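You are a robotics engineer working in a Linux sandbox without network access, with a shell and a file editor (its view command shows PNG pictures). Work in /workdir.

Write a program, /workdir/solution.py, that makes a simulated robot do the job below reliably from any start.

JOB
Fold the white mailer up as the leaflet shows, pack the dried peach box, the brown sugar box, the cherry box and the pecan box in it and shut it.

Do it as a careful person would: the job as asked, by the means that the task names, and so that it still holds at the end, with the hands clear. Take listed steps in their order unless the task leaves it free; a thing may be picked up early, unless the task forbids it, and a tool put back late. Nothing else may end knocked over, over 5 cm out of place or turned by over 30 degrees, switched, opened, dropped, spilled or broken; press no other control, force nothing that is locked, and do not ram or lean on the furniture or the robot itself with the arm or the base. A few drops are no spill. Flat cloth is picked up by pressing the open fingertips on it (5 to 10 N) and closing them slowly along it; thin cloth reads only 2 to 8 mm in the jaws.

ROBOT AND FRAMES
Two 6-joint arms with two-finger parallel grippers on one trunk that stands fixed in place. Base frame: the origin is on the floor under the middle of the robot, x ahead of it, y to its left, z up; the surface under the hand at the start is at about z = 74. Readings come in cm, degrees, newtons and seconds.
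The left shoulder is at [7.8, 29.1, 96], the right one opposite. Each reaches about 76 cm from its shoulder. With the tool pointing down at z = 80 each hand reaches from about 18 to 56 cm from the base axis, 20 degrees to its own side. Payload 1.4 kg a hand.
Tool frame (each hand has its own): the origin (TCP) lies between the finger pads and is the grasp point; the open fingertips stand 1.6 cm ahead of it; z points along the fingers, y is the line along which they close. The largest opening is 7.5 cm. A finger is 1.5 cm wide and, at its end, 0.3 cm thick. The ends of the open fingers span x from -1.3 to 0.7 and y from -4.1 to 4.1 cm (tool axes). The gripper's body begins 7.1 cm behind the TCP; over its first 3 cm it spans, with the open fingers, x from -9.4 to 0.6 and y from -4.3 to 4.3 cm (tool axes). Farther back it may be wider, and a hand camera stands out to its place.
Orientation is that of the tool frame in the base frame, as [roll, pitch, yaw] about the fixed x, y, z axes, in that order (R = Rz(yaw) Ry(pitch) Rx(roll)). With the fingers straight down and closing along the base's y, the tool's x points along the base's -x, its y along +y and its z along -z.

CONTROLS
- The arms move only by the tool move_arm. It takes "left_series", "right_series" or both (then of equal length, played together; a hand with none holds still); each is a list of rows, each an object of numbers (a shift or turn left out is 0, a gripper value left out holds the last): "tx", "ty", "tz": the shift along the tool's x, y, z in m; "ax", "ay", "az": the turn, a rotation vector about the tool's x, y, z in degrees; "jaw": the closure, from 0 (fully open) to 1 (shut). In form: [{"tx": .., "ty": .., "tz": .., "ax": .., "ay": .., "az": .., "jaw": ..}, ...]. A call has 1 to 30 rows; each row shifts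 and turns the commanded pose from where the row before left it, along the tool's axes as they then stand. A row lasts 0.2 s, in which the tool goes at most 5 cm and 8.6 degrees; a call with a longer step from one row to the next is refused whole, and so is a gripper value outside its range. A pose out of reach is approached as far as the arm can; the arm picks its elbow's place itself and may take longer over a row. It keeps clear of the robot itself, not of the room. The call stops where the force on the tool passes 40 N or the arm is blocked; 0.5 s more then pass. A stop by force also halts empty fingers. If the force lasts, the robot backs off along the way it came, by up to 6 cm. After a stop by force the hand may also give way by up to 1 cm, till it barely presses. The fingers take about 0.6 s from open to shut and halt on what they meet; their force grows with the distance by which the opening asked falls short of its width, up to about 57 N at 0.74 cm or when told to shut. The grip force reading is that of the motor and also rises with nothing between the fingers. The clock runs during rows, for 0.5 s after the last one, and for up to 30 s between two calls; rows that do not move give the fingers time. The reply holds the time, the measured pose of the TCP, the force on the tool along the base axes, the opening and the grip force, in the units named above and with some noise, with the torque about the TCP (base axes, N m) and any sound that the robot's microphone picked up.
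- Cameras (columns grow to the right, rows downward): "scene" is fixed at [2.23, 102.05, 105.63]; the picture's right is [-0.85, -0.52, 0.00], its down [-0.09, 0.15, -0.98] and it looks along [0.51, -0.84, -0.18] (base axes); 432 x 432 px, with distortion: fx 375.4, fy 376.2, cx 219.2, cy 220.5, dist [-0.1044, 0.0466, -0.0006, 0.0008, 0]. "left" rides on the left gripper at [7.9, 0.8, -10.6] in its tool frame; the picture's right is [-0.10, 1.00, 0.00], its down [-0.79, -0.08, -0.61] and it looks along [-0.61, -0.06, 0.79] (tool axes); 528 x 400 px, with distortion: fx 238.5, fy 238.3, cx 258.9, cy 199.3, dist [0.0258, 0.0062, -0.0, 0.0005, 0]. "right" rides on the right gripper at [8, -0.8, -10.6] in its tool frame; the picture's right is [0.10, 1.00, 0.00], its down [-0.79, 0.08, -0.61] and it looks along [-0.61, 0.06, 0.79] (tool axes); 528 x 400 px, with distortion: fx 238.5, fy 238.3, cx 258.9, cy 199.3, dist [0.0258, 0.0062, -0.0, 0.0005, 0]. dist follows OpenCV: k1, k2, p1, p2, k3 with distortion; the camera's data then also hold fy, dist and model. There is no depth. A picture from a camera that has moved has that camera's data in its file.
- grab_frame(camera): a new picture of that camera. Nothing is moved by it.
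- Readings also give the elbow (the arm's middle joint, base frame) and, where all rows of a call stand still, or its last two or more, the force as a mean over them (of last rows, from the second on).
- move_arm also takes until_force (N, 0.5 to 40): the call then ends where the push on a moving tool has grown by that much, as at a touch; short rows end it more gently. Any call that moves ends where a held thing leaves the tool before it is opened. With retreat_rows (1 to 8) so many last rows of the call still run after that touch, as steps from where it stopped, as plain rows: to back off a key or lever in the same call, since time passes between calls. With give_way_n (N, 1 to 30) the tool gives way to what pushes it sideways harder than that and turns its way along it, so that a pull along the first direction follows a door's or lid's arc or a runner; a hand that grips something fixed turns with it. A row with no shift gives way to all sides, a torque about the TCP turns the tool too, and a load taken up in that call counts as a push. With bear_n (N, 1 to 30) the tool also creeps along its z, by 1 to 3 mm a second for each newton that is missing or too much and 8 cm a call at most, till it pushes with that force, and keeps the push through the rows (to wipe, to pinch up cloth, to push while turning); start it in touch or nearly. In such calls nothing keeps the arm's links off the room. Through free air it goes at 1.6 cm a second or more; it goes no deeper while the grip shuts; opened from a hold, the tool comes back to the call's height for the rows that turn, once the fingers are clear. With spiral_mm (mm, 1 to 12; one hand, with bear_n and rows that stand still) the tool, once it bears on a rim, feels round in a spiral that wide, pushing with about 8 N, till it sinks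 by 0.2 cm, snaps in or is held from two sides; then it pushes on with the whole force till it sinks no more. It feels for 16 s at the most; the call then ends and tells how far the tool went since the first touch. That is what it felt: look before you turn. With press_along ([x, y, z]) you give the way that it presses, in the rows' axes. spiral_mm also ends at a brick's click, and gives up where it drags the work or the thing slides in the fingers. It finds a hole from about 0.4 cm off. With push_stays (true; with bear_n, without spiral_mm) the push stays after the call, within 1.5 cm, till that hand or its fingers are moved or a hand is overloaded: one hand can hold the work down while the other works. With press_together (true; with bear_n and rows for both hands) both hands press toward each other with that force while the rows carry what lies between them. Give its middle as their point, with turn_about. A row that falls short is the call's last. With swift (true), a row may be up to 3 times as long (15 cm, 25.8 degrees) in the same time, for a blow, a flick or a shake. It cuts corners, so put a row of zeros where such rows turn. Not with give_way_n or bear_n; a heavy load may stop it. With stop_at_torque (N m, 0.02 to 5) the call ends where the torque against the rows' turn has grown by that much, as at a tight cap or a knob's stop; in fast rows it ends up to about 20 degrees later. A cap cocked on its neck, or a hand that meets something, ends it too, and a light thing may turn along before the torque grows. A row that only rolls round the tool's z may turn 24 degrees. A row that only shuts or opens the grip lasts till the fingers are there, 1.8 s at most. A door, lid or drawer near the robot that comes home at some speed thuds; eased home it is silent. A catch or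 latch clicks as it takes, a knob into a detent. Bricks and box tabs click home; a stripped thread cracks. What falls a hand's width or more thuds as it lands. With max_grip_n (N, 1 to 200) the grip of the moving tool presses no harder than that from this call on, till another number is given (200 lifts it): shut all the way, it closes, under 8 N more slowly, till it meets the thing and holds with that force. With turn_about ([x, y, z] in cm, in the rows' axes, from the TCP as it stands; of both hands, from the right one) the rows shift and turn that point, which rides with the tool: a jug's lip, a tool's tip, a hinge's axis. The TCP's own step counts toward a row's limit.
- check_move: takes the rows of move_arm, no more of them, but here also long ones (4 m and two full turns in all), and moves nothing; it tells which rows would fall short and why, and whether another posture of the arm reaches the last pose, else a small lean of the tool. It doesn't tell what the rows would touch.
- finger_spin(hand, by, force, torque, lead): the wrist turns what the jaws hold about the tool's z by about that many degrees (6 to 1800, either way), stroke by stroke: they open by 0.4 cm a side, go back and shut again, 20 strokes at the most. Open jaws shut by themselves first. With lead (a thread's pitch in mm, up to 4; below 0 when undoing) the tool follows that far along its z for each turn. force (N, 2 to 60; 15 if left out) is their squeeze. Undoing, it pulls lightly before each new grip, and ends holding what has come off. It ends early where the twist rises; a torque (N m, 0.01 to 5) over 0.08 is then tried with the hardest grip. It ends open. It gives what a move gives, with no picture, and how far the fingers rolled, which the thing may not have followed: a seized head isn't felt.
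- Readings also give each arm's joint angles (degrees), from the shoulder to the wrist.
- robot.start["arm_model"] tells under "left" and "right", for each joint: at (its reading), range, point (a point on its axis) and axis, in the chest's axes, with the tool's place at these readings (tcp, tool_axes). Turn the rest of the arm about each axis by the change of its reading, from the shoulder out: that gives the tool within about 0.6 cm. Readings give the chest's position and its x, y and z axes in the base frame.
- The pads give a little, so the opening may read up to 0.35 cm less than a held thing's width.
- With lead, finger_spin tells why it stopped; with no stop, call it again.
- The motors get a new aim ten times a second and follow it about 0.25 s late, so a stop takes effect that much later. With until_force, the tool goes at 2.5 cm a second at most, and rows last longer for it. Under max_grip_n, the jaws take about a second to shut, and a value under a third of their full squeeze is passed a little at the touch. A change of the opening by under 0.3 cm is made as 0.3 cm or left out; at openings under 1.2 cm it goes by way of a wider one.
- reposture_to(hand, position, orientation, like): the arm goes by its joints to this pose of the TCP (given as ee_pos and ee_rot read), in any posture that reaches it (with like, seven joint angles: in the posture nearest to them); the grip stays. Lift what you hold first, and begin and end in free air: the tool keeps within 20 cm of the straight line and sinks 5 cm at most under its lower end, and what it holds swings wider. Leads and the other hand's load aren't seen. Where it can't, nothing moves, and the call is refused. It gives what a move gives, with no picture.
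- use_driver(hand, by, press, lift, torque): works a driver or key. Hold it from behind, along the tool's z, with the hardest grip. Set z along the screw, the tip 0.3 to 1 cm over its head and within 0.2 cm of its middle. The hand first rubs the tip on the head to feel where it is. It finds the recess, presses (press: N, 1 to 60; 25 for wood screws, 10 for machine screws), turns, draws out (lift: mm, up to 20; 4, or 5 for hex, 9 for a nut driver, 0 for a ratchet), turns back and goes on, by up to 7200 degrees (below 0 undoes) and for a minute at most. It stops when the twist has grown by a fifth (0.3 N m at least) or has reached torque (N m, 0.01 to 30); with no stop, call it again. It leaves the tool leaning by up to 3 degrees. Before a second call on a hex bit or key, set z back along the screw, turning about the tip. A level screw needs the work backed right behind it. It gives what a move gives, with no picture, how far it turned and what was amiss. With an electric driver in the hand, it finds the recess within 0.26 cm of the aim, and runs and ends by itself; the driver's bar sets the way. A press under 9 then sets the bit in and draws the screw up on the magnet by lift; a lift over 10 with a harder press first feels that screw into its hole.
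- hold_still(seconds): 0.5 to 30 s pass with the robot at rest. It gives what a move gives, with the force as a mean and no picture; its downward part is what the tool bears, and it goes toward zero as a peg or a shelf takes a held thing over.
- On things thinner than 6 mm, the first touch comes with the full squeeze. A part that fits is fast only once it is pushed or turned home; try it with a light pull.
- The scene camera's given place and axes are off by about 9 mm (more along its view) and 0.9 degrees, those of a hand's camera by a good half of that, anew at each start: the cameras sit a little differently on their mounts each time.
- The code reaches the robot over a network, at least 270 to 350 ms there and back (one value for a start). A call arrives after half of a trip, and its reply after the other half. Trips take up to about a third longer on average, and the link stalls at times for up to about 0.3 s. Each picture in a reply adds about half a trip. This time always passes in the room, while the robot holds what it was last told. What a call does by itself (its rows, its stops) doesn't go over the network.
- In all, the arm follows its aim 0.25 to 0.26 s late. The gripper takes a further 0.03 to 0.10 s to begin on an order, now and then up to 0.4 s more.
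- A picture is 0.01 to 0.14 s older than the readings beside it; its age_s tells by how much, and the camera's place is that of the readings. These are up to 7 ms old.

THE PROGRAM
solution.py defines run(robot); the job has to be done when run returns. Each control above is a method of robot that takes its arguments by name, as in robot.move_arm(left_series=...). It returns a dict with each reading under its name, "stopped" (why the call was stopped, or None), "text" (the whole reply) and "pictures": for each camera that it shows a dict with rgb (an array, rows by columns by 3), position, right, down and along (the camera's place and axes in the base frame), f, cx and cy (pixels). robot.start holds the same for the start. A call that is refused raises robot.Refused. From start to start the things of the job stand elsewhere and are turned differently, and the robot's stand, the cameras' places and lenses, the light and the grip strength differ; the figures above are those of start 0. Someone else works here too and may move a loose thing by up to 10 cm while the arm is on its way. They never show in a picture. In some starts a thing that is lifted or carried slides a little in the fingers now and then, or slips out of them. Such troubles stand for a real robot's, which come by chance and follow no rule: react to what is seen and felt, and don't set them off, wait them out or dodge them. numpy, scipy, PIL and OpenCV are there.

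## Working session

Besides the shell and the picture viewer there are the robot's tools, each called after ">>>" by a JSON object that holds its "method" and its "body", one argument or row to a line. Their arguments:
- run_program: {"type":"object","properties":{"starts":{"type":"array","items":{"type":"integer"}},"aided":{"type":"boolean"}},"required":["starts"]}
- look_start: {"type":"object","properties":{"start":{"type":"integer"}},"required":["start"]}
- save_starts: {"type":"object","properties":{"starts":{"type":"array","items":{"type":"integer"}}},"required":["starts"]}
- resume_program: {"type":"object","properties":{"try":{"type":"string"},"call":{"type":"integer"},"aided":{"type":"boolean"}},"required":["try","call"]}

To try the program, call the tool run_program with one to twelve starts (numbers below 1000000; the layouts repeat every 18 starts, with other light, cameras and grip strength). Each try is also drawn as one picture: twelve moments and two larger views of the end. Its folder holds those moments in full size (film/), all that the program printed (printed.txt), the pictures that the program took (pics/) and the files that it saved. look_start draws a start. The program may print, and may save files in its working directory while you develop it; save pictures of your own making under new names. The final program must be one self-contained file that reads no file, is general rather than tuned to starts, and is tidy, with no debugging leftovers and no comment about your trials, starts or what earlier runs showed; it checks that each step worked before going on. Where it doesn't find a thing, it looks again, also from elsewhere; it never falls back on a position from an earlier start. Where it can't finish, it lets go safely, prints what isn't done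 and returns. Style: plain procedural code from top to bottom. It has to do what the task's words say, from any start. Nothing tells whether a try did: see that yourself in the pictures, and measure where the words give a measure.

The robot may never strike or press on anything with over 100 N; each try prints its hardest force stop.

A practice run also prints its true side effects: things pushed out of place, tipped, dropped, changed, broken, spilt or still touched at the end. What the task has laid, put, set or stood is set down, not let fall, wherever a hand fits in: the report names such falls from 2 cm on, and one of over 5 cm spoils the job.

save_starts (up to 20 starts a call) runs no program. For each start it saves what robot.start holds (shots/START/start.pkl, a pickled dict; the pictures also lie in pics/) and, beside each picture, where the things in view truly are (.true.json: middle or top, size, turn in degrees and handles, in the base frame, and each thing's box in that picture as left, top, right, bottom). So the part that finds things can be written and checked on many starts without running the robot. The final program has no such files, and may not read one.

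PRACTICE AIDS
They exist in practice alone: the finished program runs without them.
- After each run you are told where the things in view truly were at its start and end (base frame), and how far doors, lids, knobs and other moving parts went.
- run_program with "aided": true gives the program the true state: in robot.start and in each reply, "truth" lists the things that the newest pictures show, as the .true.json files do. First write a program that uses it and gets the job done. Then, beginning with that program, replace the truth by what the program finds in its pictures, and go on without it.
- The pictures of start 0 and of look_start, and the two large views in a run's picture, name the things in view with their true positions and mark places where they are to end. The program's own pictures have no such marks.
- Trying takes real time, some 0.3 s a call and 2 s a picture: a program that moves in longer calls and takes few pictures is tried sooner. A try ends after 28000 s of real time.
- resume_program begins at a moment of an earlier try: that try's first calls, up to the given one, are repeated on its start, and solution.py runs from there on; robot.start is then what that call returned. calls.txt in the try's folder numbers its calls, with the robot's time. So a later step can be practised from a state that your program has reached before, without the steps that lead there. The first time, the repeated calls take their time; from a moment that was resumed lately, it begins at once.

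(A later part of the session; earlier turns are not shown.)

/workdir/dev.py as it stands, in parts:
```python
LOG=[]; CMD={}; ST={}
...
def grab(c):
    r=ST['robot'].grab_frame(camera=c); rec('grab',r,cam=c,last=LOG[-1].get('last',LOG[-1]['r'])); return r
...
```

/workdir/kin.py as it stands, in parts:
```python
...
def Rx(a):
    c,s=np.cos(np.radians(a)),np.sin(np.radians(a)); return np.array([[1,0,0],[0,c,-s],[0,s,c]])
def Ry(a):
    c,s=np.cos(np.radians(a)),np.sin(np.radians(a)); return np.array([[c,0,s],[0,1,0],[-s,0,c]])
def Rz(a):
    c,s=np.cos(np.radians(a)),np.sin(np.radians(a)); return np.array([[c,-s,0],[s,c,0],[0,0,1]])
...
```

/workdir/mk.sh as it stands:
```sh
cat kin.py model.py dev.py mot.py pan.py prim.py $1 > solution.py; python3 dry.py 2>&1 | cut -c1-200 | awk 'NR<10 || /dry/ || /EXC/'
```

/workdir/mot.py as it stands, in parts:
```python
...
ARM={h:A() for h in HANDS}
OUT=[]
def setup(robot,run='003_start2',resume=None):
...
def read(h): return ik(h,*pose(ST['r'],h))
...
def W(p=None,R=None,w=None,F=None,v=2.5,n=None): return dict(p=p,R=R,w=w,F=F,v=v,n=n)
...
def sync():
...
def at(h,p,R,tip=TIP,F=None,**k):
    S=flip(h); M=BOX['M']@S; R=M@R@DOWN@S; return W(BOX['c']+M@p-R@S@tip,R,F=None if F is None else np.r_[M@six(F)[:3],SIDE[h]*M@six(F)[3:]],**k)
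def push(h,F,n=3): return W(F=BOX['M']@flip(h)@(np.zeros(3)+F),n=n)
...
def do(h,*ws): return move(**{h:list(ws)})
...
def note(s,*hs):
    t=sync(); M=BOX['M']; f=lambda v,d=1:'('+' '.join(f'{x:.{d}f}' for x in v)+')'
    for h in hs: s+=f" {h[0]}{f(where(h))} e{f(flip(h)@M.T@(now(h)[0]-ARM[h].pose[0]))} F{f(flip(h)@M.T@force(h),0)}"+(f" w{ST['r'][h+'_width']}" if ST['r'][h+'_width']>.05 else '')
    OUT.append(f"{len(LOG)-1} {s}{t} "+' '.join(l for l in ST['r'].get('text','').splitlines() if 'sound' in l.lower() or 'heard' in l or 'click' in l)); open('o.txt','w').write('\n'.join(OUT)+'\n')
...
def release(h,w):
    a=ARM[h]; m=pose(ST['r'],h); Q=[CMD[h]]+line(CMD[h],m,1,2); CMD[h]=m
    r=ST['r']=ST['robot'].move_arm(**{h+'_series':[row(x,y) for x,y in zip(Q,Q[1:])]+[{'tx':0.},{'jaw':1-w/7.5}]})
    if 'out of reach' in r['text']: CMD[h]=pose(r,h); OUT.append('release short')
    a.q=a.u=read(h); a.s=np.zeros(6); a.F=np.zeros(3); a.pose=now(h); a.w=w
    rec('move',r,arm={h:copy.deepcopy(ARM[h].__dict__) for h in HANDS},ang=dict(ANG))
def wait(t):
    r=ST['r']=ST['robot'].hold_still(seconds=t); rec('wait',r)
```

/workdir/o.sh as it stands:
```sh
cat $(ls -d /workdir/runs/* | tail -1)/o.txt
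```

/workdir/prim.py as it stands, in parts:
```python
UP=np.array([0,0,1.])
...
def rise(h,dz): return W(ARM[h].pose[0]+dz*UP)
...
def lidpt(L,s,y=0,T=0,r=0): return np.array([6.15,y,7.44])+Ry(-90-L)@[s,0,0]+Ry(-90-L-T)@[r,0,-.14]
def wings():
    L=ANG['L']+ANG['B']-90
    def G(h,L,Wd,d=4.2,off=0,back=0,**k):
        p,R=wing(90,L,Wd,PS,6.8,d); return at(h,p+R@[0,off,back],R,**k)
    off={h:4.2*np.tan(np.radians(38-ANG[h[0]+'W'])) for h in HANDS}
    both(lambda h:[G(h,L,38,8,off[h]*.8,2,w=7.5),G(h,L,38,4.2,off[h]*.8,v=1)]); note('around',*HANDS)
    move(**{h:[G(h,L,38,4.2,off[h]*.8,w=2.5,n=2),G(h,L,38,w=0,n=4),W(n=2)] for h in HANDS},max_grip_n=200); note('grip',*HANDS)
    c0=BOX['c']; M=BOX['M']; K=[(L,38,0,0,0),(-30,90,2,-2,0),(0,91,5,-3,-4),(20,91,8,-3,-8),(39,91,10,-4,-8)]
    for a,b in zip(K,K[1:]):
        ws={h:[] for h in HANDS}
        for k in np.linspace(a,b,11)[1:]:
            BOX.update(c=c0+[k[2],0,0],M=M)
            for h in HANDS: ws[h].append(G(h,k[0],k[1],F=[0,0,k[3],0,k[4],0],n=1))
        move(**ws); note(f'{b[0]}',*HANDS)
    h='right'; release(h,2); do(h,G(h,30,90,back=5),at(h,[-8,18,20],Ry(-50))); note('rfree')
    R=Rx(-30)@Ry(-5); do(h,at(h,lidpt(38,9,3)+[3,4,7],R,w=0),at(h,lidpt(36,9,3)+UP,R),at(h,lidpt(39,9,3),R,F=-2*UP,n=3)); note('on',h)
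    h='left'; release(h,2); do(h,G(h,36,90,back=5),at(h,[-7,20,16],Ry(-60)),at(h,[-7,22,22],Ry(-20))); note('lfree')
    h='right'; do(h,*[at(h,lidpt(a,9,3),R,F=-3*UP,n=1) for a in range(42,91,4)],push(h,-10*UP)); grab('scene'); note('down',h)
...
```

```bash
cd /workdir && sh o.sh
```

```text
153 got l(17.7 37.0 0.2) e(-0.4 0.2 -0.7) F(-0 -0 1) w5.1 L=-46 rO=90 rI=99 
156 put l(-0.1 3.7 0.6) e(-0.6 0.4 -0.5) F(0 -0 -1) w5.1 lI=98 
162 got r(6.7 34.2 0.8) e(-0.1 -0.1 -0.1) F(-0 0 1) w5.12 M[40.5, 0.7, 74.1] 3 t0 
165 put r(0.1 3.4 1.1) e(-0.4 0.1 -0.1) F(1 -0 -2) w5.12 
171 got l(-4.1 33.7 0.4) e(-0.4 0.2 -0.5) F(0 -1 4) w4.55 
174 put l(-0.4 3.5 3.2) e(-0.4 0.2 -0.4) F(1 -0 -1) w4.55 L=-46 
180 got r(-13.2 28.4 0.8) e(-0.3 -0.1 -0.1) F(0 0 1) w4.5 
183 put r(-0.3 3.1 3.9) e(-0.3 -0.2 0.3) F(0 0 -1) w4.5 
187 packed 
189 walls l(-1.5 9.4 4.8) e(-0.6 0.3 -0.7) F(0 0 4) w0.93 r(-1.3 9.6 5.4) e(-0.4 -0.2 -0.1) F(0 1 2) w0.95 lI=98 rI=100 M[40.4, 1.0, 74.1] 3 t0 
190 moved l(-1.4 9.5 4.9) e(-0.2 0.3 -0.6) F(-0 -0 2) w0.93 r(-1.5 9.6 5.4) e(0.1 -0.2 -0.1) F(-0 0 1) w0.95 M[31.4, 0.3, 74.2] 1 t0 
194 free lI=97 rt=81 rI=99 M[31.4, 0.3, 74.1] 0 t0 
195 around l(9.7 12.9 12.9) e(-0.2 0.2 -0.5) F(1 -0 1) w7.5 r(10.5 13.5 12.6) e(-0.2 -0.1 0.1) F(1 0 1) w7.5 
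196 grip l(9.7 11.5 13.5) e(0.3 0.2 -0.5) F(-3 -2 -6) w0.2 r(9.5 12.7 14.2) e(0.1 0.2 0.2) F(-2 -2 -7) w0.2 L=-51 lW=39 rW=38 M[31.3, 0.9, 74.1] 0 t0 
197 -30 l(7.1 8.8 15.1) e(-1.0 0.6 -0.4) F(1 -1 -4) w0.2 r(6.2 9.1 16.1) e(-1.9 -0.0 0.7) F(3 0 -5) w0.2 L=-37 lW=90 rW=87 M[31.0, 1.4, 74.2] 0 t0 
198 0 l(6.3 8.7 13.2) e(-0.6 0.7 -1.0) F(-3 0 5) w0.2 r(4.7 8.9 13.6) e(-1.2 -0.2 -0.6) F(2 1 -3) w0.2 rW=91 M[31.8, 1.1, 77.6] 3 t34 
199 20 l(4.0 8.7 11.6) e(-0.4 0.5 -0.8) F(-1 -0 1) w0.2 r(2.4 8.8 11.6) e(-0.8 -0.1 -0.7) F(1 1 -1) w0.2 lW=88 rO=90 rW=92 M[35.3, 1.0, 77.4] 4 t32 
200 39 l(1.2 8.7 10.3) e(-0.1 0.4 0.2) F(4 -2 -5) w0.2 r(-0.4 8.6 9.8) e(-0.5 -0.3 -0.2) F(3 1 -4) w0.2 rO=90 rW=93 M[39.2, 1.2, 75.3] 4 t11 
EXC 202 Stop('None ["right hand out of reach, approached as far as the arm can: row 3 (row 3: the arm would meet the robot\'s body; short by 0.3 cm and 1.0 degrees)"]') main:431>wings:419>do:210>move:163>send:187
```

```bash
cd /workdir && python3 - <<'E'
s=open('prim.py').read()
s=s.replace("K=[(L,38,0,0,0),(-30,90,2,-2,0),(0,91,5,-3,-4),(20,91,8,-3,-8),(39,91,10,-4,-8)]","K=[(L,38,0,0,0),(-30,90,2.5,.8,-3),(0,91,7,1,-8),(20,91,11,1,-11),(39,91,13,.5,-12)]").replace("c=c0+[k[2],0,0]","c=c0+[k[2],0,k[3]]").replace("F=[0,0,k[3],0,k[4],0],n=1))\n        move","F=[.5,0,.7,0,k[4],0],n=1))\n        move")
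s=s.replace("G(h,30,90,back=5),at(h,[-8,18,20],Ry(-50))","G(h,36,90,back=4),at(h,[-5,16,14],Ry(-65)),at(h,[-3,20,20],Ry(-30))").replace("G(h,36,90,back=5),at(h,[-7,20,16],Ry(-60))","G(h,36,90,back=4),at(h,[-5,16,14],Ry(-65))")
open('prim.py','w').write(s)
E
cat > e20.py <<'E'
def main(robot):
    setup(robot,resume=('067',194)); wings()
E
sh mk.sh e20.py
```

```text
dry ok 208
```

>>> {"method": "resume_program", "body": {
  "try": "067_start2",
  "call": 194,
  "aided": true
}}

```text
start 2: the program ran to its end; ended at 547 s after 13 calls; force stops 0; side effects: gift back is still touched; gift right dust is still touched; picture: runs/068_start2/film.png
truly, at the start (base frame, cm): white mailer middle [39.0, 1.5, 74.1], turned -98.0 degrees; dried peach box middle [56.1, 38.4, 75.2], turned -106.0 degrees; white mailer inside top [39.4, 1.5, 74.3], turned -98.0 degrees; brown sugar box middle [49.1, -33.2, 75.2], turned 78.0 degrees; cherry box middle [35.1, 34.0, 75.0], turned 117.0 degrees; pecan box middle [29.1, -28.4, 75.0], turned 1.0 degrees; white mailer left front ear middle [31.1, 15.0, 74.1], turned to -0.0 degrees (shut 90.0, open 0.0); white mailer right front ear middle [27.8, -9.3, 74.1], turned to -0.0 degrees (shut 90.0, open 0.0); white mailer left outer wall middle [40.9, 14.9, 74.1], turned to 0.0 degrees (shut 90.0, open 0.0); white mailer left wall top middle [41.4, 18.8, 74.1], turned to 0.0 degrees (shut 90.0, open 0.0); white mailer front wall middle [29.4, 2.8, 74.1], turned to 0.0 degrees (shut 90.0, open 0.0); white mailer left inner wall middle [41.9, 22.7, 74.1], turned to 0.0 degrees (shut 90.0, open 0.0); white mailer right outer wall middle [37.2, -11.9, 74.1], turned to -0.0 degrees (shut 90.0, open 0.0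); white mailer right wall top middle [36.7, -15.8, 74.1], turned to 0.0 degrees (shut 90.0, open 0.0); white mailer right inner wall middle [36.2, -19.7, 74.1], turned to 0.0 degrees (shut 90.0, open 0.0); white mailer left back ear middle [50.3, 12.4, 74.1], turned to 0.0 degrees (shut 90.0, open 0.0)
truly, at the end (base frame, cm): white mailer middle [35.3, 2.1, 74.1], turned -116.0 degrees; dried peach box middle [36.2, 5.9, 75.5], turned 154.0 degrees; white mailer inside top [35.6, 1.9, 74.3], turned -116.0 degrees; brown sugar box middle [33.1, -0.7, 75.5], turned -26.0 degrees; cherry box middle [36.2, 5.7, 77.7], turned 153.0 degrees; pecan box middle [32.9, -0.3, 77.7], turned -25.0 degrees; white mailer back wall middle [40.8, -0.5, 77.8], turned to 91.0 degrees (shut 90.0, open 0.0); white mailer right back ear middle [34.2, -7.9, 77.6], turned to 89.6 degrees (shut 90.0, open 0.0); white mailer lid middle [39.5, 0.1, 87.3], turned to 12.2 degrees (shut 90.0, open 0.0); white mailer right wall top middle [31.2, -6.5, 81.5], turned to 82.7 degrees (shut 90.0, open 0.0); white mailer right inner wall middle [31.3, -6.1, 77.9], turned to 96.7 degrees (shut 90.0, open 0.0); white mailer right outer wall middle [31.0, -6.8, 77.8], turned to 89.7 degrees (shut 90.0, open 0.0); white mailer right lid wing middle [33.1, -8.4, 86.8], turned to 50.5 degrees (shut 90.0, open 0.0); white mailer front wall middle [29.7, 4.8, 77.8], turned to 90.1 degrees (shut 90.0, open 0.0); white mailer left back ear middle [42.4, 9.3, 77.6], turned to 89.6 degrees (shut 90.0, open 0.0); white mailer left inner wall middle [39.2, 10.4, 77.9], turned to 97.0 degrees (shut 90.0, open 0.0)
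truly, parts that move: white mailer left front ear turns from 90 (shut) to 0 (open) degrees: -0 at the start, -0 to 89.8 on the way, 89.6 at the end; white mailer right front ear turns from 90 (shut) to 0 (open) degrees: -0 at the start, -0 to 89.6 on the way, 89.6 at the end; white mailer left outer wall turns from 90 (shut) to 0 (open) degrees: 0 at the start, 0 to 90.2 on the way, 89.7 at the end; white mailer left wall top turns from 90 (shut) to 0 (open) degrees: 0 at the start, 0 to 82 on the way, 82 at the end; white mailer front wall turns from 90 (shut) to 0 (open) degrees: 0 at the start, 0 to 90.1 on the way, 90.1 at the end; white mailer left inner wall turns from 90 (shut) to 0 (open) degrees: 0 at the start, 0 to 98.3 on the way, 97 at the end; white mailer right outer wall turns from 90 (shut) to 0 (open) degrees: -0 at the start, -0 to 90 on the way, 89.7 at the end; white mailer right wall top turns from 90 (shut) to 0 (open) degrees: 0 at the start, 0 to 82.7 on the way, 82.7 at the end
```

```bash
cd /workdir && sh o.sh
```

```text
195 around l(9.6 13.0 12.8) e(-0.1 0.2 -0.5) F(0 -0 0) w7.5 r(10.9 13.2 12.7) e(-0.1 -0.1 0.1) F(1 1 1) w7.5 lI=97 rt=81 M[31.3, 0.3, 74.1] 0 t0 
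196 grip l(9.3 12.1 13.7) e(0.3 0.3 -0.3) F(-3 -3 -6) w0.2 r(9.5 12.5 14.1) e(0.1 0.4 0.1) F(-3 -3 -7) w0.2 L=-51 lW=39 rW=38 M[31.5, 0.6, 74.1] -1 t0 
197 -30 l(6.1 8.8 15.4) e(0.4 0.2 -0.8) F(-0 -0 3) w0.2 r(5.7 8.9 16.1) e(-0.6 0.2 -0.1) F(1 -0 1) w0.2 L=-35 lW=91 rW=87 M[33.9, 0.9, 74.3] -3 t1 
198 0 l(1.9 8.6 14.6) e(-0.1 0.2 -0.6) F(-1 -0 4) w0.2 r(1.2 9.0 14.8) e(-1.0 0.2 -0.4) F(2 -0 2) w0.2 L=-7 lW=92 rI=98 rW=89 M[38.3, 0.9, 74.3] -2 t1 
199 20 l(-0.2 8.6 12.8) e(-0.1 0.4 -0.6) F(-1 -0 3) w0.2 r(-1.0 9.0 12.7) e(-0.6 -0.0 -0.6) F(0 1 4) w0.2 lW=90 rW=90 M[42.6, 1.0, 74.3] 0 t1 
200 39 l(-1.4 8.7 10.1) e(-0.0 0.5 -0.4) F(-0 -0 2) w0.2 r(-2.0 8.8 10.1) e(-0.4 -0.1 -0.4) F(1 0 3) w0.2 M[44.6, 1.0, 74.2] 0 t0 
202 rfree B=91 L=34 lW=90 M[44.6, 1.1, 74.1] 1 t0 
203 on r(2.3 2.9 14.2) e(1.6 -0.1 -0.4) F(-2 1 -0) rW=88 M[44.6, 1.1, 74.1] 0 t0 
205 lfree lW=88 M[43.6, 0.9, 74.1] -4 t0 
207 down r(6.8 3.3 5.6) e(0.3 1.9 -1.9) F(-1 -1 -6) L=12 rt=82 rI=97 rW=51 M[35.3, 2.1, 74.1] -26 t0 
```

```bash
cd /workdir && cat > e20.py <<'E'
def main(robot):
    setup(robot,resume=('068',202)); h='right'; sync(); B=dict(BOX)
    def N(s,*h): grab('scene'); r=ST['r']; ST['r']=dict(r,truth=LOG[-1]['r']['truth']); OUT.append(sync()); ST['r']=r; note(s,*h); BOX.update(B)
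    R=Rx(-30)@Ry(0); tip=(.5,0,1.6); S=11
    do(h,at(h,lidpt(38,S,1)+[3,4,7],R,w=0),at(h,lidpt(32,S,1)+UP,R,tip),at(h,lidpt(36,S,1),R,tip,F=[-1,0,-3],n=3)); N('on',h)
    h='left'; release(h,2); N('rel','right'); p,Q=ARM[h].pose; do(h,W(p-4*Q[:,2]),at(h,[-5,16,14],Ry(-65)),at(h,[-7,22,22],Ry(-20))); N('lfree','right')
    h='right'
    for b in range(38,90,12): do(h,*[at(h,lidpt(a,S,1),R,tip,F=[-2*np.cos(np.radians(a)),0,-5],n=1) for a in range(b,b+12,3)]); N(f'{b+9}',h)
    do(h,push(h,-10*UP)); N('down',h)
E
sh mk.sh e20.py
```

```text
dry ok 221
```

>>> {"method": "resume_program", "body": {
  "try": "068_start2",
  "call": 202,
  "aided": true
}}

```text
start 2: the program ran to its end; ended at 557 s after 18 calls; force stops 0; side effects: gift back is still touched; gift right dust is still touched; picture: runs/069_start2/film.png
truly, at the start (base frame, cm): white mailer middle [39.0, 1.5, 74.1], turned -98.0 degrees; dried peach box middle [56.1, 38.4, 75.2], turned -106.0 degrees; white mailer inside top [39.4, 1.5, 74.3], turned -98.0 degrees; brown sugar box middle [49.1, -33.2, 75.2], turned 78.0 degrees; cherry box middle [35.1, 34.0, 75.0], turned 117.0 degrees; pecan box middle [29.1, -28.4, 75.0], turned 1.0 degrees; white mailer left front ear middle [31.1, 15.0, 74.1], turned to -0.0 degrees (shut 90.0, open 0.0); white mailer right front ear middle [27.8, -9.3, 74.1], turned to -0.0 degrees (shut 90.0, open 0.0); white mailer left outer wall middle [40.9, 14.9, 74.1], turned to 0.0 degrees (shut 90.0, open 0.0); white mailer left wall top middle [41.4, 18.8, 74.1], turned to 0.0 degrees (shut 90.0, open 0.0); white mailer front wall middle [29.4, 2.8, 74.1], turned to 0.0 degrees (shut 90.0, open 0.0); white mailer left inner wall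 middle [41.9, 22.7, 74.1], turned to 0.0 degrees (shut 90.0, open 0.0); white mailer right outer wall middle [37.2, -11.9, 74.1], turned to -0.0 degrees (shut 90.0, open 0.0); white mailer right wall top middle [36.7, -15.8, 74.1], turned to 0.0 degrees (shut 90.0, open 0.0); white mailer right inner wall middle [36.2, -19.7, 74.1], turned to 0.0 degrees (shut 90.0, open 0.0); white mailer left back ear middle [50.3, 12.4, 74.1], turned to 0.0 degrees (shut 90.0, open 0.0)
truly, at the end (base frame, cm): white mailer middle [33.1, 2.0, 74.1], turned -108.0 degrees; dried peach box middle [33.5, 5.8, 75.5], turned 161.0 degrees; white mailer inside top [33.4, 1.9, 74.3], turned -108.0 degrees; brown sugar box middle [30.2, -1.2, 75.5], turned -23.0 degrees; cherry box middle [33.4, 5.7, 77.7], turned 160.0 degrees; pecan box middle [30.0, -0.7, 77.7], turned -23.0 degrees; white mailer back wall middle [38.8, 0.1, 77.8], turned to 91.0 degrees (shut 90.0, open 0.0); white mailer lid middle [37.5, 0.6, 87.3], turned to 12.3 degrees (shut 90.0, open 0.0); white mailer right back ear middle [33.2, -8.0, 77.6], turned to 89.6 degrees (shut 90.0, open 0.0); white mailer right wall top middle [30.0, -7.0, 81.5], turned to 83.0 degrees (shut 90.0, open 0.0); white mailer right inner wall middle [30.2, -6.6, 77.9], turned to 96.4 degrees (shut 90.0, open 0.0); white mailer right outer wall middle [29.9, -7.3, 77.8], turned to 89.7 degrees (shut 90.0, open 0.0); white mailer right lid wing middle [32.2, -8.6, 86.8], turned to 53.0 degrees (shut 90.0, open 0.0); white mailer left back ear middle [39.2, 10.0, 77.6], turned to 89.6 degrees (shut 90.0, open 0.0); white mailer front wall middle [27.2, 4.0, 77.8], turned to 90.1 degrees (shut 90.0, open 0.0); white mailer left inner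 wall middle [35.9, 10.7, 77.9], turned to 97.3 degrees (shut 90.0, open 0.0)
truly, parts that move: white mailer left front ear turns from 90 (shut) to 0 (open) degrees: -0 at the start, -0 to -0 on the way, -0 at the end; white mailer right front ear turns from 90 (shut) to 0 (open) degrees: -0 at the start, -0 to -0 on the way, -0 at the end; white mailer left outer wall turns from 90 (shut) to 0 (open) degrees: 0 at the start, 0 to 89.7 on the way, 89.7 at the end; white mailer left wall top turns from 90 (shut) to 0 (open) degrees: 0 at the start, 0 to 82 on the way, 82 at the end; white mailer front wall turns from 90 (shut) to 0 (open) degrees: 0 at the start, 0 to 90.1 on the way, 90.1 at the end; white mailer left inner wall turns from 90 (shut) to 0 (open) degrees: 0 at the start, 0 to 97.4 on the way, 97.3 at the end; white mailer right outer wall turns from 90 (shut) to 0 (open) degrees: -0 at the start, -0 to 89.7 on the way, 89.7 at the end; white mailer right wall top turns from 90 (shut) to 0 (open) degrees: 0 at the start, 0 to 83 on the way, 83 at the end
```

```bash
cd /workdir && sh o.sh
```

```text
 T=2 lW=91 rW=88 M[44.3, 0.9, 74.2] -1 t0
204 on r(1.1 1.0 15.7) e(0.4 0.1 -0.7) F(-2 1 0) 
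 lW=88 M[44.1, 0.8, 74.2] -2 t0
206 rel r(1.3 0.9 15.4) e(0.4 0.2 -1.0) F(-2 2 1) 
 M[44.1, 0.8, 74.2] -2 t0
208 lfree r(1.2 0.9 15.4) e(0.3 0.2 -1.0) F(-2 2 1) 
 M[39.4, 0.5, 74.1] -14 t0
210 47 r(3.0 1.1 12.6) e(-0.9 1.5 -2.3) F(-0 0 0) 
 M[37.1, 1.0, 74.1] -21 t0
212 59 r(4.4 1.0 10.8) e(-0.4 1.7 -2.4) F(-1 -0 -1) 
 L=10 lW=53 rW=52 M[34.7, 1.9, 74.1] -24 t0
214 71 r(6.4 1.0 8.9) e(-0.0 1.7 -2.2) F(-1 -0 0) lW=60 rW=62 
 L=6 lW=53 rW=52 M[34.2, 2.1, 74.1] -25 t0
216 83 r(6.7 1.1 7.3) e(0.2 1.7 -1.5) F(-1 -1 -1) 
 L=8 rW=54 M[34.2, 2.2, 74.1] -25 t0
218 95 r(6.5 1.2 6.3) e(0.1 1.7 -0.2) F(-0 -3 -4) 
 L=12 rt=83 rI=96 rW=53 M[33.1, 2.0, 74.1] -18 t0
220 down r(6.5 2.2 5.5) e(-0.7 2.5 -1.0) F(-0 -3 -9) L=11 rt=81 rI=98 M[33.4, 2.1, 74.1] -20 t0 
```

```bash
cd /workdir && cat >> prim.py <<'E'
def N(s,*h):
    B=dict(BOX); grab('scene'); r=ST['r']; ST['r']=dict(r,truth=LOG[-1]['r']['truth']); t=sync(); ST['r']=r; note(s+t,*h); BOX.update(B)
def fing(h,p,which,w,pitch,roll=25,**k): return at(h,p,Ry(-pitch)@Rx(-roll)@Rz(-90),(0,which*w/2,1.6),w=w,**k)
def lower():
    h='right'; Y=4
    do(h,fing(h,[0,16,27],1,5.5,0,35),fing(h,[1.5,Y,25],1,7.5,0,35),fing(h,lidpt(33,11.3,Y)+[1,0,2],1,7.5,0),fing(h,lidpt(36,11.3,Y),1,5,0,F=[-1,0,-2],n=3)); N('on',h)
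    h='left'; release(h,2); p,Q=ARM[h].pose; do(h,W(p-4*Q[:,2]),at(h,[-5,16,14],Ry(-65)),at(h,[-7,22,22],Ry(-20))); N('lfree','right')
    h='right'
    for b in range(38,90,18): do(h,*[fing(h,lidpt(a,11.3,Y),1,min(7.5,7.4*np.sin(np.radians(a))+.5),0,F=[0,0,-5],n=1) for a in range(b,b+18,3)]); N(f'{b+15}',h)
    do(h,push(h,0),rise(h,9)); N('up')
def crease():
    h='right'; Y=2
    do(h,fing(h,[-3.2,Y,16],1,7.5,0),fing(h,[-3.2,Y,7.8],1,7.5,0,F=-6*UP,v=1.5)); N('on',h)
    do(h,*[fing(h,[-3.2,Y,8],1,7.5-1.2*(a/40)**2,a,F=[1,0,-11],n=1) for a in range(4,41,4)]); wait(8); N('bent',h)
    do(h,fing(h,[-3.2,Y,8],1,7.5,15,F=-4*UP),push(h,0),rise(h,9)); N('up')
E
cat > e20.py <<'E'
def main(robot):
    setup(robot,resume=('068',202)); sync(); lower(); sync(); crease()
E
sh mk.sh e20.py
```

```text
dry ok 223
```

>>> {"method": "resume_program", "body": {
  "try": "068_start2",
  "call": 202,
  "aided": true
}}

```text
start 2: the program ran to its end; ended at 576 s after 20 calls; force stops 0; side effects: none; picture: runs/070_start2/film.png
truly, at the start (base frame, cm): white mailer middle [39.0, 1.5, 74.1], turned -98.0 degrees; dried peach box middle [56.1, 38.4, 75.2], turned -106.0 degrees; white mailer inside top [39.4, 1.5, 74.3], turned -98.0 degrees; brown sugar box middle [49.1, -33.2, 75.2], turned 78.0 degrees; cherry box middle [35.1, 34.0, 75.0], turned 117.0 degrees; pecan box middle [29.1, -28.4, 75.0], turned 1.0 degrees; white mailer left front ear middle [31.1, 15.0, 74.1], turned to -0.0 degrees (shut 90.0, open 0.0); white mailer right front ear middle [27.8, -9.3, 74.1], turned to -0.0 degrees (shut 90.0, open 0.0); white mailer left outer wall middle [40.9, 14.9, 74.1], turned to 0.0 degrees (shut 90.0, open 0.0); white mailer left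 wall top middle [41.4, 18.8, 74.1], turned to 0.0 degrees (shut 90.0, open 0.0); white mailer front wall middle [29.4, 2.8, 74.1], turned to 0.0 degrees (shut 90.0, open 0.0); white mailer left inner wall middle [41.9, 22.7, 74.1], turned to 0.0 degrees (shut 90.0, open 0.0); white mailer right outer wall middle [37.2, -11.9, 74.1], turned to -0.0 degrees (shut 90.0, open 0.0); white mailer right wall top middle [36.7, -15.8, 74.1], turned to 0.0 degrees (shut 90.0, open 0.0); white mailer right inner wall middle [36.2, -19.7, 74.1], turned to 0.0 degrees (shut 90.0, open 0.0); white mailer left back ear middle [50.3, 12.4, 74.1], turned to 0.0 degrees (shut 90.0, open 0.0)
truly, at the end (base frame, cm): brown sugar box middle [45.7, -1.9, 75.5], turned 2.0 degrees; pecan box middle [45.4, -1.6, 77.7], turned 3.0 degrees; white mailer tuck flap middle [38.3, 1.2, 86.6], turned to -5.6 degrees (shut 90.0, open 0.0); white mailer lid middle [46.9, 1.7, 83.4], turned to 71.7 degrees (shut 90.0, open 0.0); white mailer front wall middle [40.4, 1.4, 77.8], turned to 90.9 degrees (shut 90.0, open 0.0); white mailer right lid wing middle [46.6, -7.1, 80.8], turned to 88.9 degrees (shut 90.0, open 0.0); white mailer left lid wing middle [45.6, 10.4, 80.8], turned to 88.9 degrees (shut 90.0, open 0.0); white mailer left wall top middle [45.9, 11.2, 81.5], turned to 82.1 degrees (shut 90.0, open 0.0); white mailer left front ear middle [42.6, 11.0, 77.6], turned to 89.6 degrees (shut 90.0, open 0.0); white mailer back wall middle [52.6, 2.0, 77.8], turned to 89.8 degrees (shut 90.0, open 0.0); white mailer left outer wall middle [45.9, 11.5, 77.8], turned to 89.7 degrees (shut 90.0, open 0.0); mailer leaflet middle [73.3, 32.4, 87.3], turned -88.0 degrees
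truly, parts that move: white mailer left front ear turns from 90 (shut) to 0 (open) degrees: -0 at the start, -0 to 89.6 on the way, 89.6 at the end; white mailer right front ear turns from 90 (shut) to 0 (open) degrees: -0 at the start, -0 to 89.6 on the way, 89.6 at the end; white mailer left outer wall turns from 90 (shut) to 0 (open) degrees: 0 at the start, 0 to 89.7 on the way, 89.7 at the end; white mailer left wall top turns from 90 (shut) to 0 (open) degrees: 0 at the start, 0 to 82.1 on the way, 82.1 at the end; white mailer front wall turns from 90 (shut) to 0 (open) degrees: 0 at the start, 0 to 91.1 on the way, 90.9 at the end; white mailer left inner wall turns from 90 (shut) to 0 (open) degrees: 0 at the start, 0 to 0 on the way, 0 at the end; white mailer right outer wall turns from 90 (shut) to 0 (open) degrees: -0 at the start, -0 to 89.7 on the way, 89.7 at the end; white mailer right wall top turns from 90 (shut) to 0 (open) degrees: 0 at the start, 0 to 81.2 on the way, 81.2 at the end
```

```bash
cd /workdir && sh o.sh
```

```text
204 on rW=88 r(-3.3 3.6 17.6) e(-0.4 -0.4 1.0) F(0 -0 -5) w5.0 
207 lfree L=39 lW=88 r(-4.0 3.7 17.2) e(-1.1 -0.3 0.5) F(1 -0 -4) w4.97 
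209 53 L=56 T=-2 rW=89 r(-6.1 4.1 13.8) e(-0.1 0.1 -0.5) F(-0 1 -2) w6.5 
211 71 L=70 T=-7 lW=89 r(-7.4 4.1 11.2) e(0.7 0.1 -0.1) F(-1 1 -2) w7.25 
213 89 L=89 T=-26 rW=89 r(-8.1 4.1 7.7) e(0.8 0.1 -0.0) F(-2 1 -1) w7.28 
215 up L=66 T=-10 
217 on L=89 T=-24 r(-8.3 3.0 8.0) e(-1.3 0.9 0.2) F(2 -2 -8) w7.5 
220 bent F=91 L=90 T=-6 r(-5.8 2.6 6.0) e(-0.2 0.6 0.1) F(10 -4 -22) w6.33 
222 up L=72 
```

```bash
cd /workdir && ls && cat mk.sh && cat kin.py && cat model.py && cat dev.py
```

```text
CAL.pkl
V.pkl
an.py
cal0.py
cal1.py
dev.py
dry.py
e1.py
e10.py
e11.py
e12.py
e13.py
e14.py
e15.py
e16.py
e17.py
e18.py
e19.py
e2.py
e20.py
e3.py
e4.py
e5.py
e6.py
e7.py
e8.py
e9.py
fit0.py
fit1.py
fit2.py
kin.py
lib0.py
mk.sh
model.py
mont.py
mot.py
o.sh
o.txt
pan.py
pics
prim.py
q.py
runs
shots
show.py
solution.py
start0
t1.py
t2.py
t3.py
t4.py
tt.py
v
cat kin.py model.py dev.py mot.py pan.py prim.py $1 > solution.py; python3 dry.py 2>&1 | cut -c1-200 | awk 'NR<10 || /dry/ || /EXC/'
import numpy as np, cv2, pickle
from scipy.spatial.transform import Rotation as Rot
np.set_printoptions(precision=2,suppress=True,linewidth=200)
def rotm(rpy): return Rot.from_euler('xyz',rpy,degrees=True).as_matrix()
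def rv(v): return Rot.from_rotvec(v,degrees=True).as_matrix()
def rvec(R): return Rot.from_matrix(R).as_rotvec(degrees=True)
def Rx(a):
    c,s=np.cos(np.radians(a)),np.sin(np.radians(a)); return np.array([[1,0,0],[0,c,-s],[0,s,c]])
def Ry(a):
    c,s=np.cos(np.radians(a)),np.sin(np.radians(a)); return np.array([[c,0,s],[0,1,0],[-s,0,c]])
def Rz(a):
    c,s=np.cos(np.radians(a)),np.sin(np.radians(a)); return np.array([[c,-s,0],[s,c,0],[0,0,1]])
DOWN=np.diag([-1.,1,-1])
SIDE={'left':1,'right':-1}
def pose(r,h): return np.array(r[h+'_ee_pos'],float),rotm(r[h+'_ee_rot'])
def joints(r,h): return np.array(r[h+'_joint angles'],float)[[0,1,3,4,5,6]]
UPPER,FORE,BEND,WRIST,HAND,CRANK=26.4,25.224,13.76,7.39,16.64,4.40
LIM=np.array([[-148,173],[-88,118],[2,175],[-88,88],[2,178],[-118,118]],float)
def frames(h,q):
    s=SIDE[h]; R1=Rz(-s*q[0]); b=np.array([6,30*s,96.]); p2=b+R1@[2,0,0]
    p3=p2+R1@Ry(q[1])@[0,0,UPPER]; p4=p3+R1@Ry(q[1]+q[2]-BEND)@[0,0,FORE]
    R4=R1@Ry(q[1]+q[2]+q[3]); p5=p4+R4@[0,0,WRIST]
    R=R4@Rx(-s*(q[4]-90))@Rz(-s*q[5]); p=p5+R@[CRANK,0,HAND]
    pts=np.array([b,p2,p3,p4,p5,p5]); ax=np.array([[0,0,-s],R1[:,1],R1[:,1],R1[:,1],-s*R4[:,0],-s*R[:,2]])
    return p,R,pts,ax
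def fk(h,q): return frames(h,q)[:2]
def jac(h,q):
    p,R,pts,ax=frames(h,q); return np.vstack([np.cross(ax,p-pts).T,ax.T])
def ik(h,p,R):
    s=SIDE[h]; w=np.asarray(p)-R@[CRANK,0,HAND]-[6,30*s,96]
    a=np.degrees(np.arctan2(w[1],w[0])); R1=Rz(a); z=R1.T@R[:,2]
    pitch=np.degrees(np.arctan2(z[0],z[2]))%360
    L=Ry(pitch).T@R1.T@R
    roll=np.degrees(np.arctan2(-L[1,2],L[2,2])); spin=np.degrees(np.arctan2(-L[0,1],L[0,0]))
    u=np.hypot(w[0],w[1])-2-WRIST*np.sin(np.radians(pitch)); v=w[2]-WRIST*np.cos(np.radians(pitch))
    c=(u*u+v*v-UPPER**2-FORE**2)/(2*UPPER*FORE); e=np.arccos(np.clip(c,-1,1))
    q2=np.degrees(np.arctan2(u,v)-np.arctan2(FORE*np.sin(e),UPPER+FORE*np.cos(e)))
    q3=np.degrees(e)+BEND
    q=np.array([-s*a,q2,q3,pitch-q2-q3,90-s*roll,-s*spin])
    if c>1: q[2]=-100*(c-1)
    return q
def margin(q): return min((q-LIM[:,0]).min(),(LIM[:,1]-q).min(),q[2]-20)
# arm error model
PRIOR=np.r_[0,0,0,1.0,0,0, .05,.05,.5,.6, [-.08]*6, 0,0,0, 0,0,0, 0,0,0, 0,0,0]
SIGMA=np.r_[.6,.6,.6,1.5,1.5,2.5, .06,.12,.3,.3, [.05]*6, .6,.4,.6, .4,.7,.1, .4,.4,.5, .4,.4,.4]
def grav(h,q):
    p,R,pts,ax=frames(h,q)
    c=np.array([pts[0],(pts[1]+pts[2])/2,(pts[2]+pts[3])/2,(pts[3]+pts[4])/2,pts[4]+R[:,2]*3,pts[4]+R[:,2]*8]); m=np.array([0,1.47,.98,.47,.4,.6])
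    d=np.cumsum((m[:,None]*c)[::-1],0)[::-1]-np.cumsum(m[::-1])[::-1,None]*pts
    return .0981*(d[:,0]*ax[:,1]-d[:,1]*ax[:,0])
def true_pose(h,q,sg,X,g=None):
    g=grav(h,q) if g is None else g
    p,R=fk(h,q+X[:6]+np.r_[0,X[6:10],0]*g+X[10:16]*sg)
    b=np.array([6,30*SIDE[h],96]); B=rv(X[19:22])
    return b+B@(p-b)+X[16:19],B@R
def true_cam(tool,mount,X): return tool[0]+tool[1]@(mount[0]+X[22:25]),tool[1]@rv(X[25:28])@mount[1]
LOG=[]; CMD={}; ST={}
def init(robot):
    ST['robot']=robot; ST['r']=robot.start
    for h in SIDE: CMD[h]=pose(robot.start,h)
    rec('start',robot.start)
def rec(kind,r,**k):
    d={a:b for a,b in r.items() if a!='pictures'}; d['pictures']=dict(r.get('pictures',{}))
    LOG.append(dict(kind=kind,r=d,cmd=dict(CMD),**k))
def dump(): pickle.dump(LOG,open('log.pkl','wb'))
def row(a,b,jaw=None):
    t=a[1].T@(b[0]-a[0])/100; w=rvec(a[1].T@b[1])
    d=dict(zip(('tx','ty','tz','ax','ay','az'),map(float,[*t,*w])))
    if jaw is not None: d['jaw']=float(jaw)
    return d
def line(a,b,v=3,w=6,n=None):
    a=(np.array(a[0],float),a[1]); b=(np.array(b[0],float),b[1]); r=rvec(a[1].T@b[1])
    n=n or int(max(1,np.ceil(np.linalg.norm(b[0]-a[0])/v),np.ceil(np.linalg.norm(r)/w)))
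    return [(a[0]+(b[0]-a[0])*i/n,a[1]@rv(r*i/n)) for i in range(1,n+1)]
def jline(h,a,b):
    qa,qb=ik(h,*a),ik(h,*b); n=1
    while True:
        P=[a]+[fk(h,qa+(qb-qa)*i/n) for i in range(1,n+1)]
        if all(np.linalg.norm(x[0]-y[0])<3.5 and np.linalg.norm(rvec(x[1].T@y[1]))<7.5 for x,y in zip(P,P[1:])): return P[1:]
        n+=1
def play(paths,jaw={},**kw):
    n=max(map(len,paths.values()))
    paths={h:list(P)+[P[-1]]*(n-len(P)) for h,P in paths.items()}
    for h,P in paths.items():
        for x in P:
            if margin(ik(h,*x))<0: dump(); raise Exception(f'reach {h} {x[0]} {ik(h,*x)}')
    for i in range(0,n,30):
        a={}
        for h,P in paths.items():
            Q=[CMD[h]]+P[i:i+30]; a[h+'_series']=[row(x,y,jaw.get(h)) for x,y in zip(Q,Q[1:])]; CMD[h]=Q[-1]
        r=ST['r']=ST['robot'].move_arm(**a,**kw); rec('move',r)
        if r['stopped'] or 'out of reach' in r['text']: print(len(LOG)-1,'STOP',r['stopped'],[l for l in r['text'].split('\n') if 'reach' in l]); break
    return r
def go(h,p,R,jaw=None,v=3,w=6,**kw): return play({h:line(CMD[h],(p,R),v,w)},{h:jaw},**kw)
def jgo(h,p,R,jaw=None): return play({h:jline(h,CMD[h],(np.array(p,float),R))},{h:jaw})
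def grab(c):
    r=ST['robot'].grab_frame(camera=c); rec('grab',r,cam=c,last=LOG[-1].get('last',LOG[-1]['r'])); return r
def truth(r):
    t=r['truth']; t=t if isinstance(t,list) else t['things']
    return {x['name'].replace('white mailer ',''):x for x in t}
```

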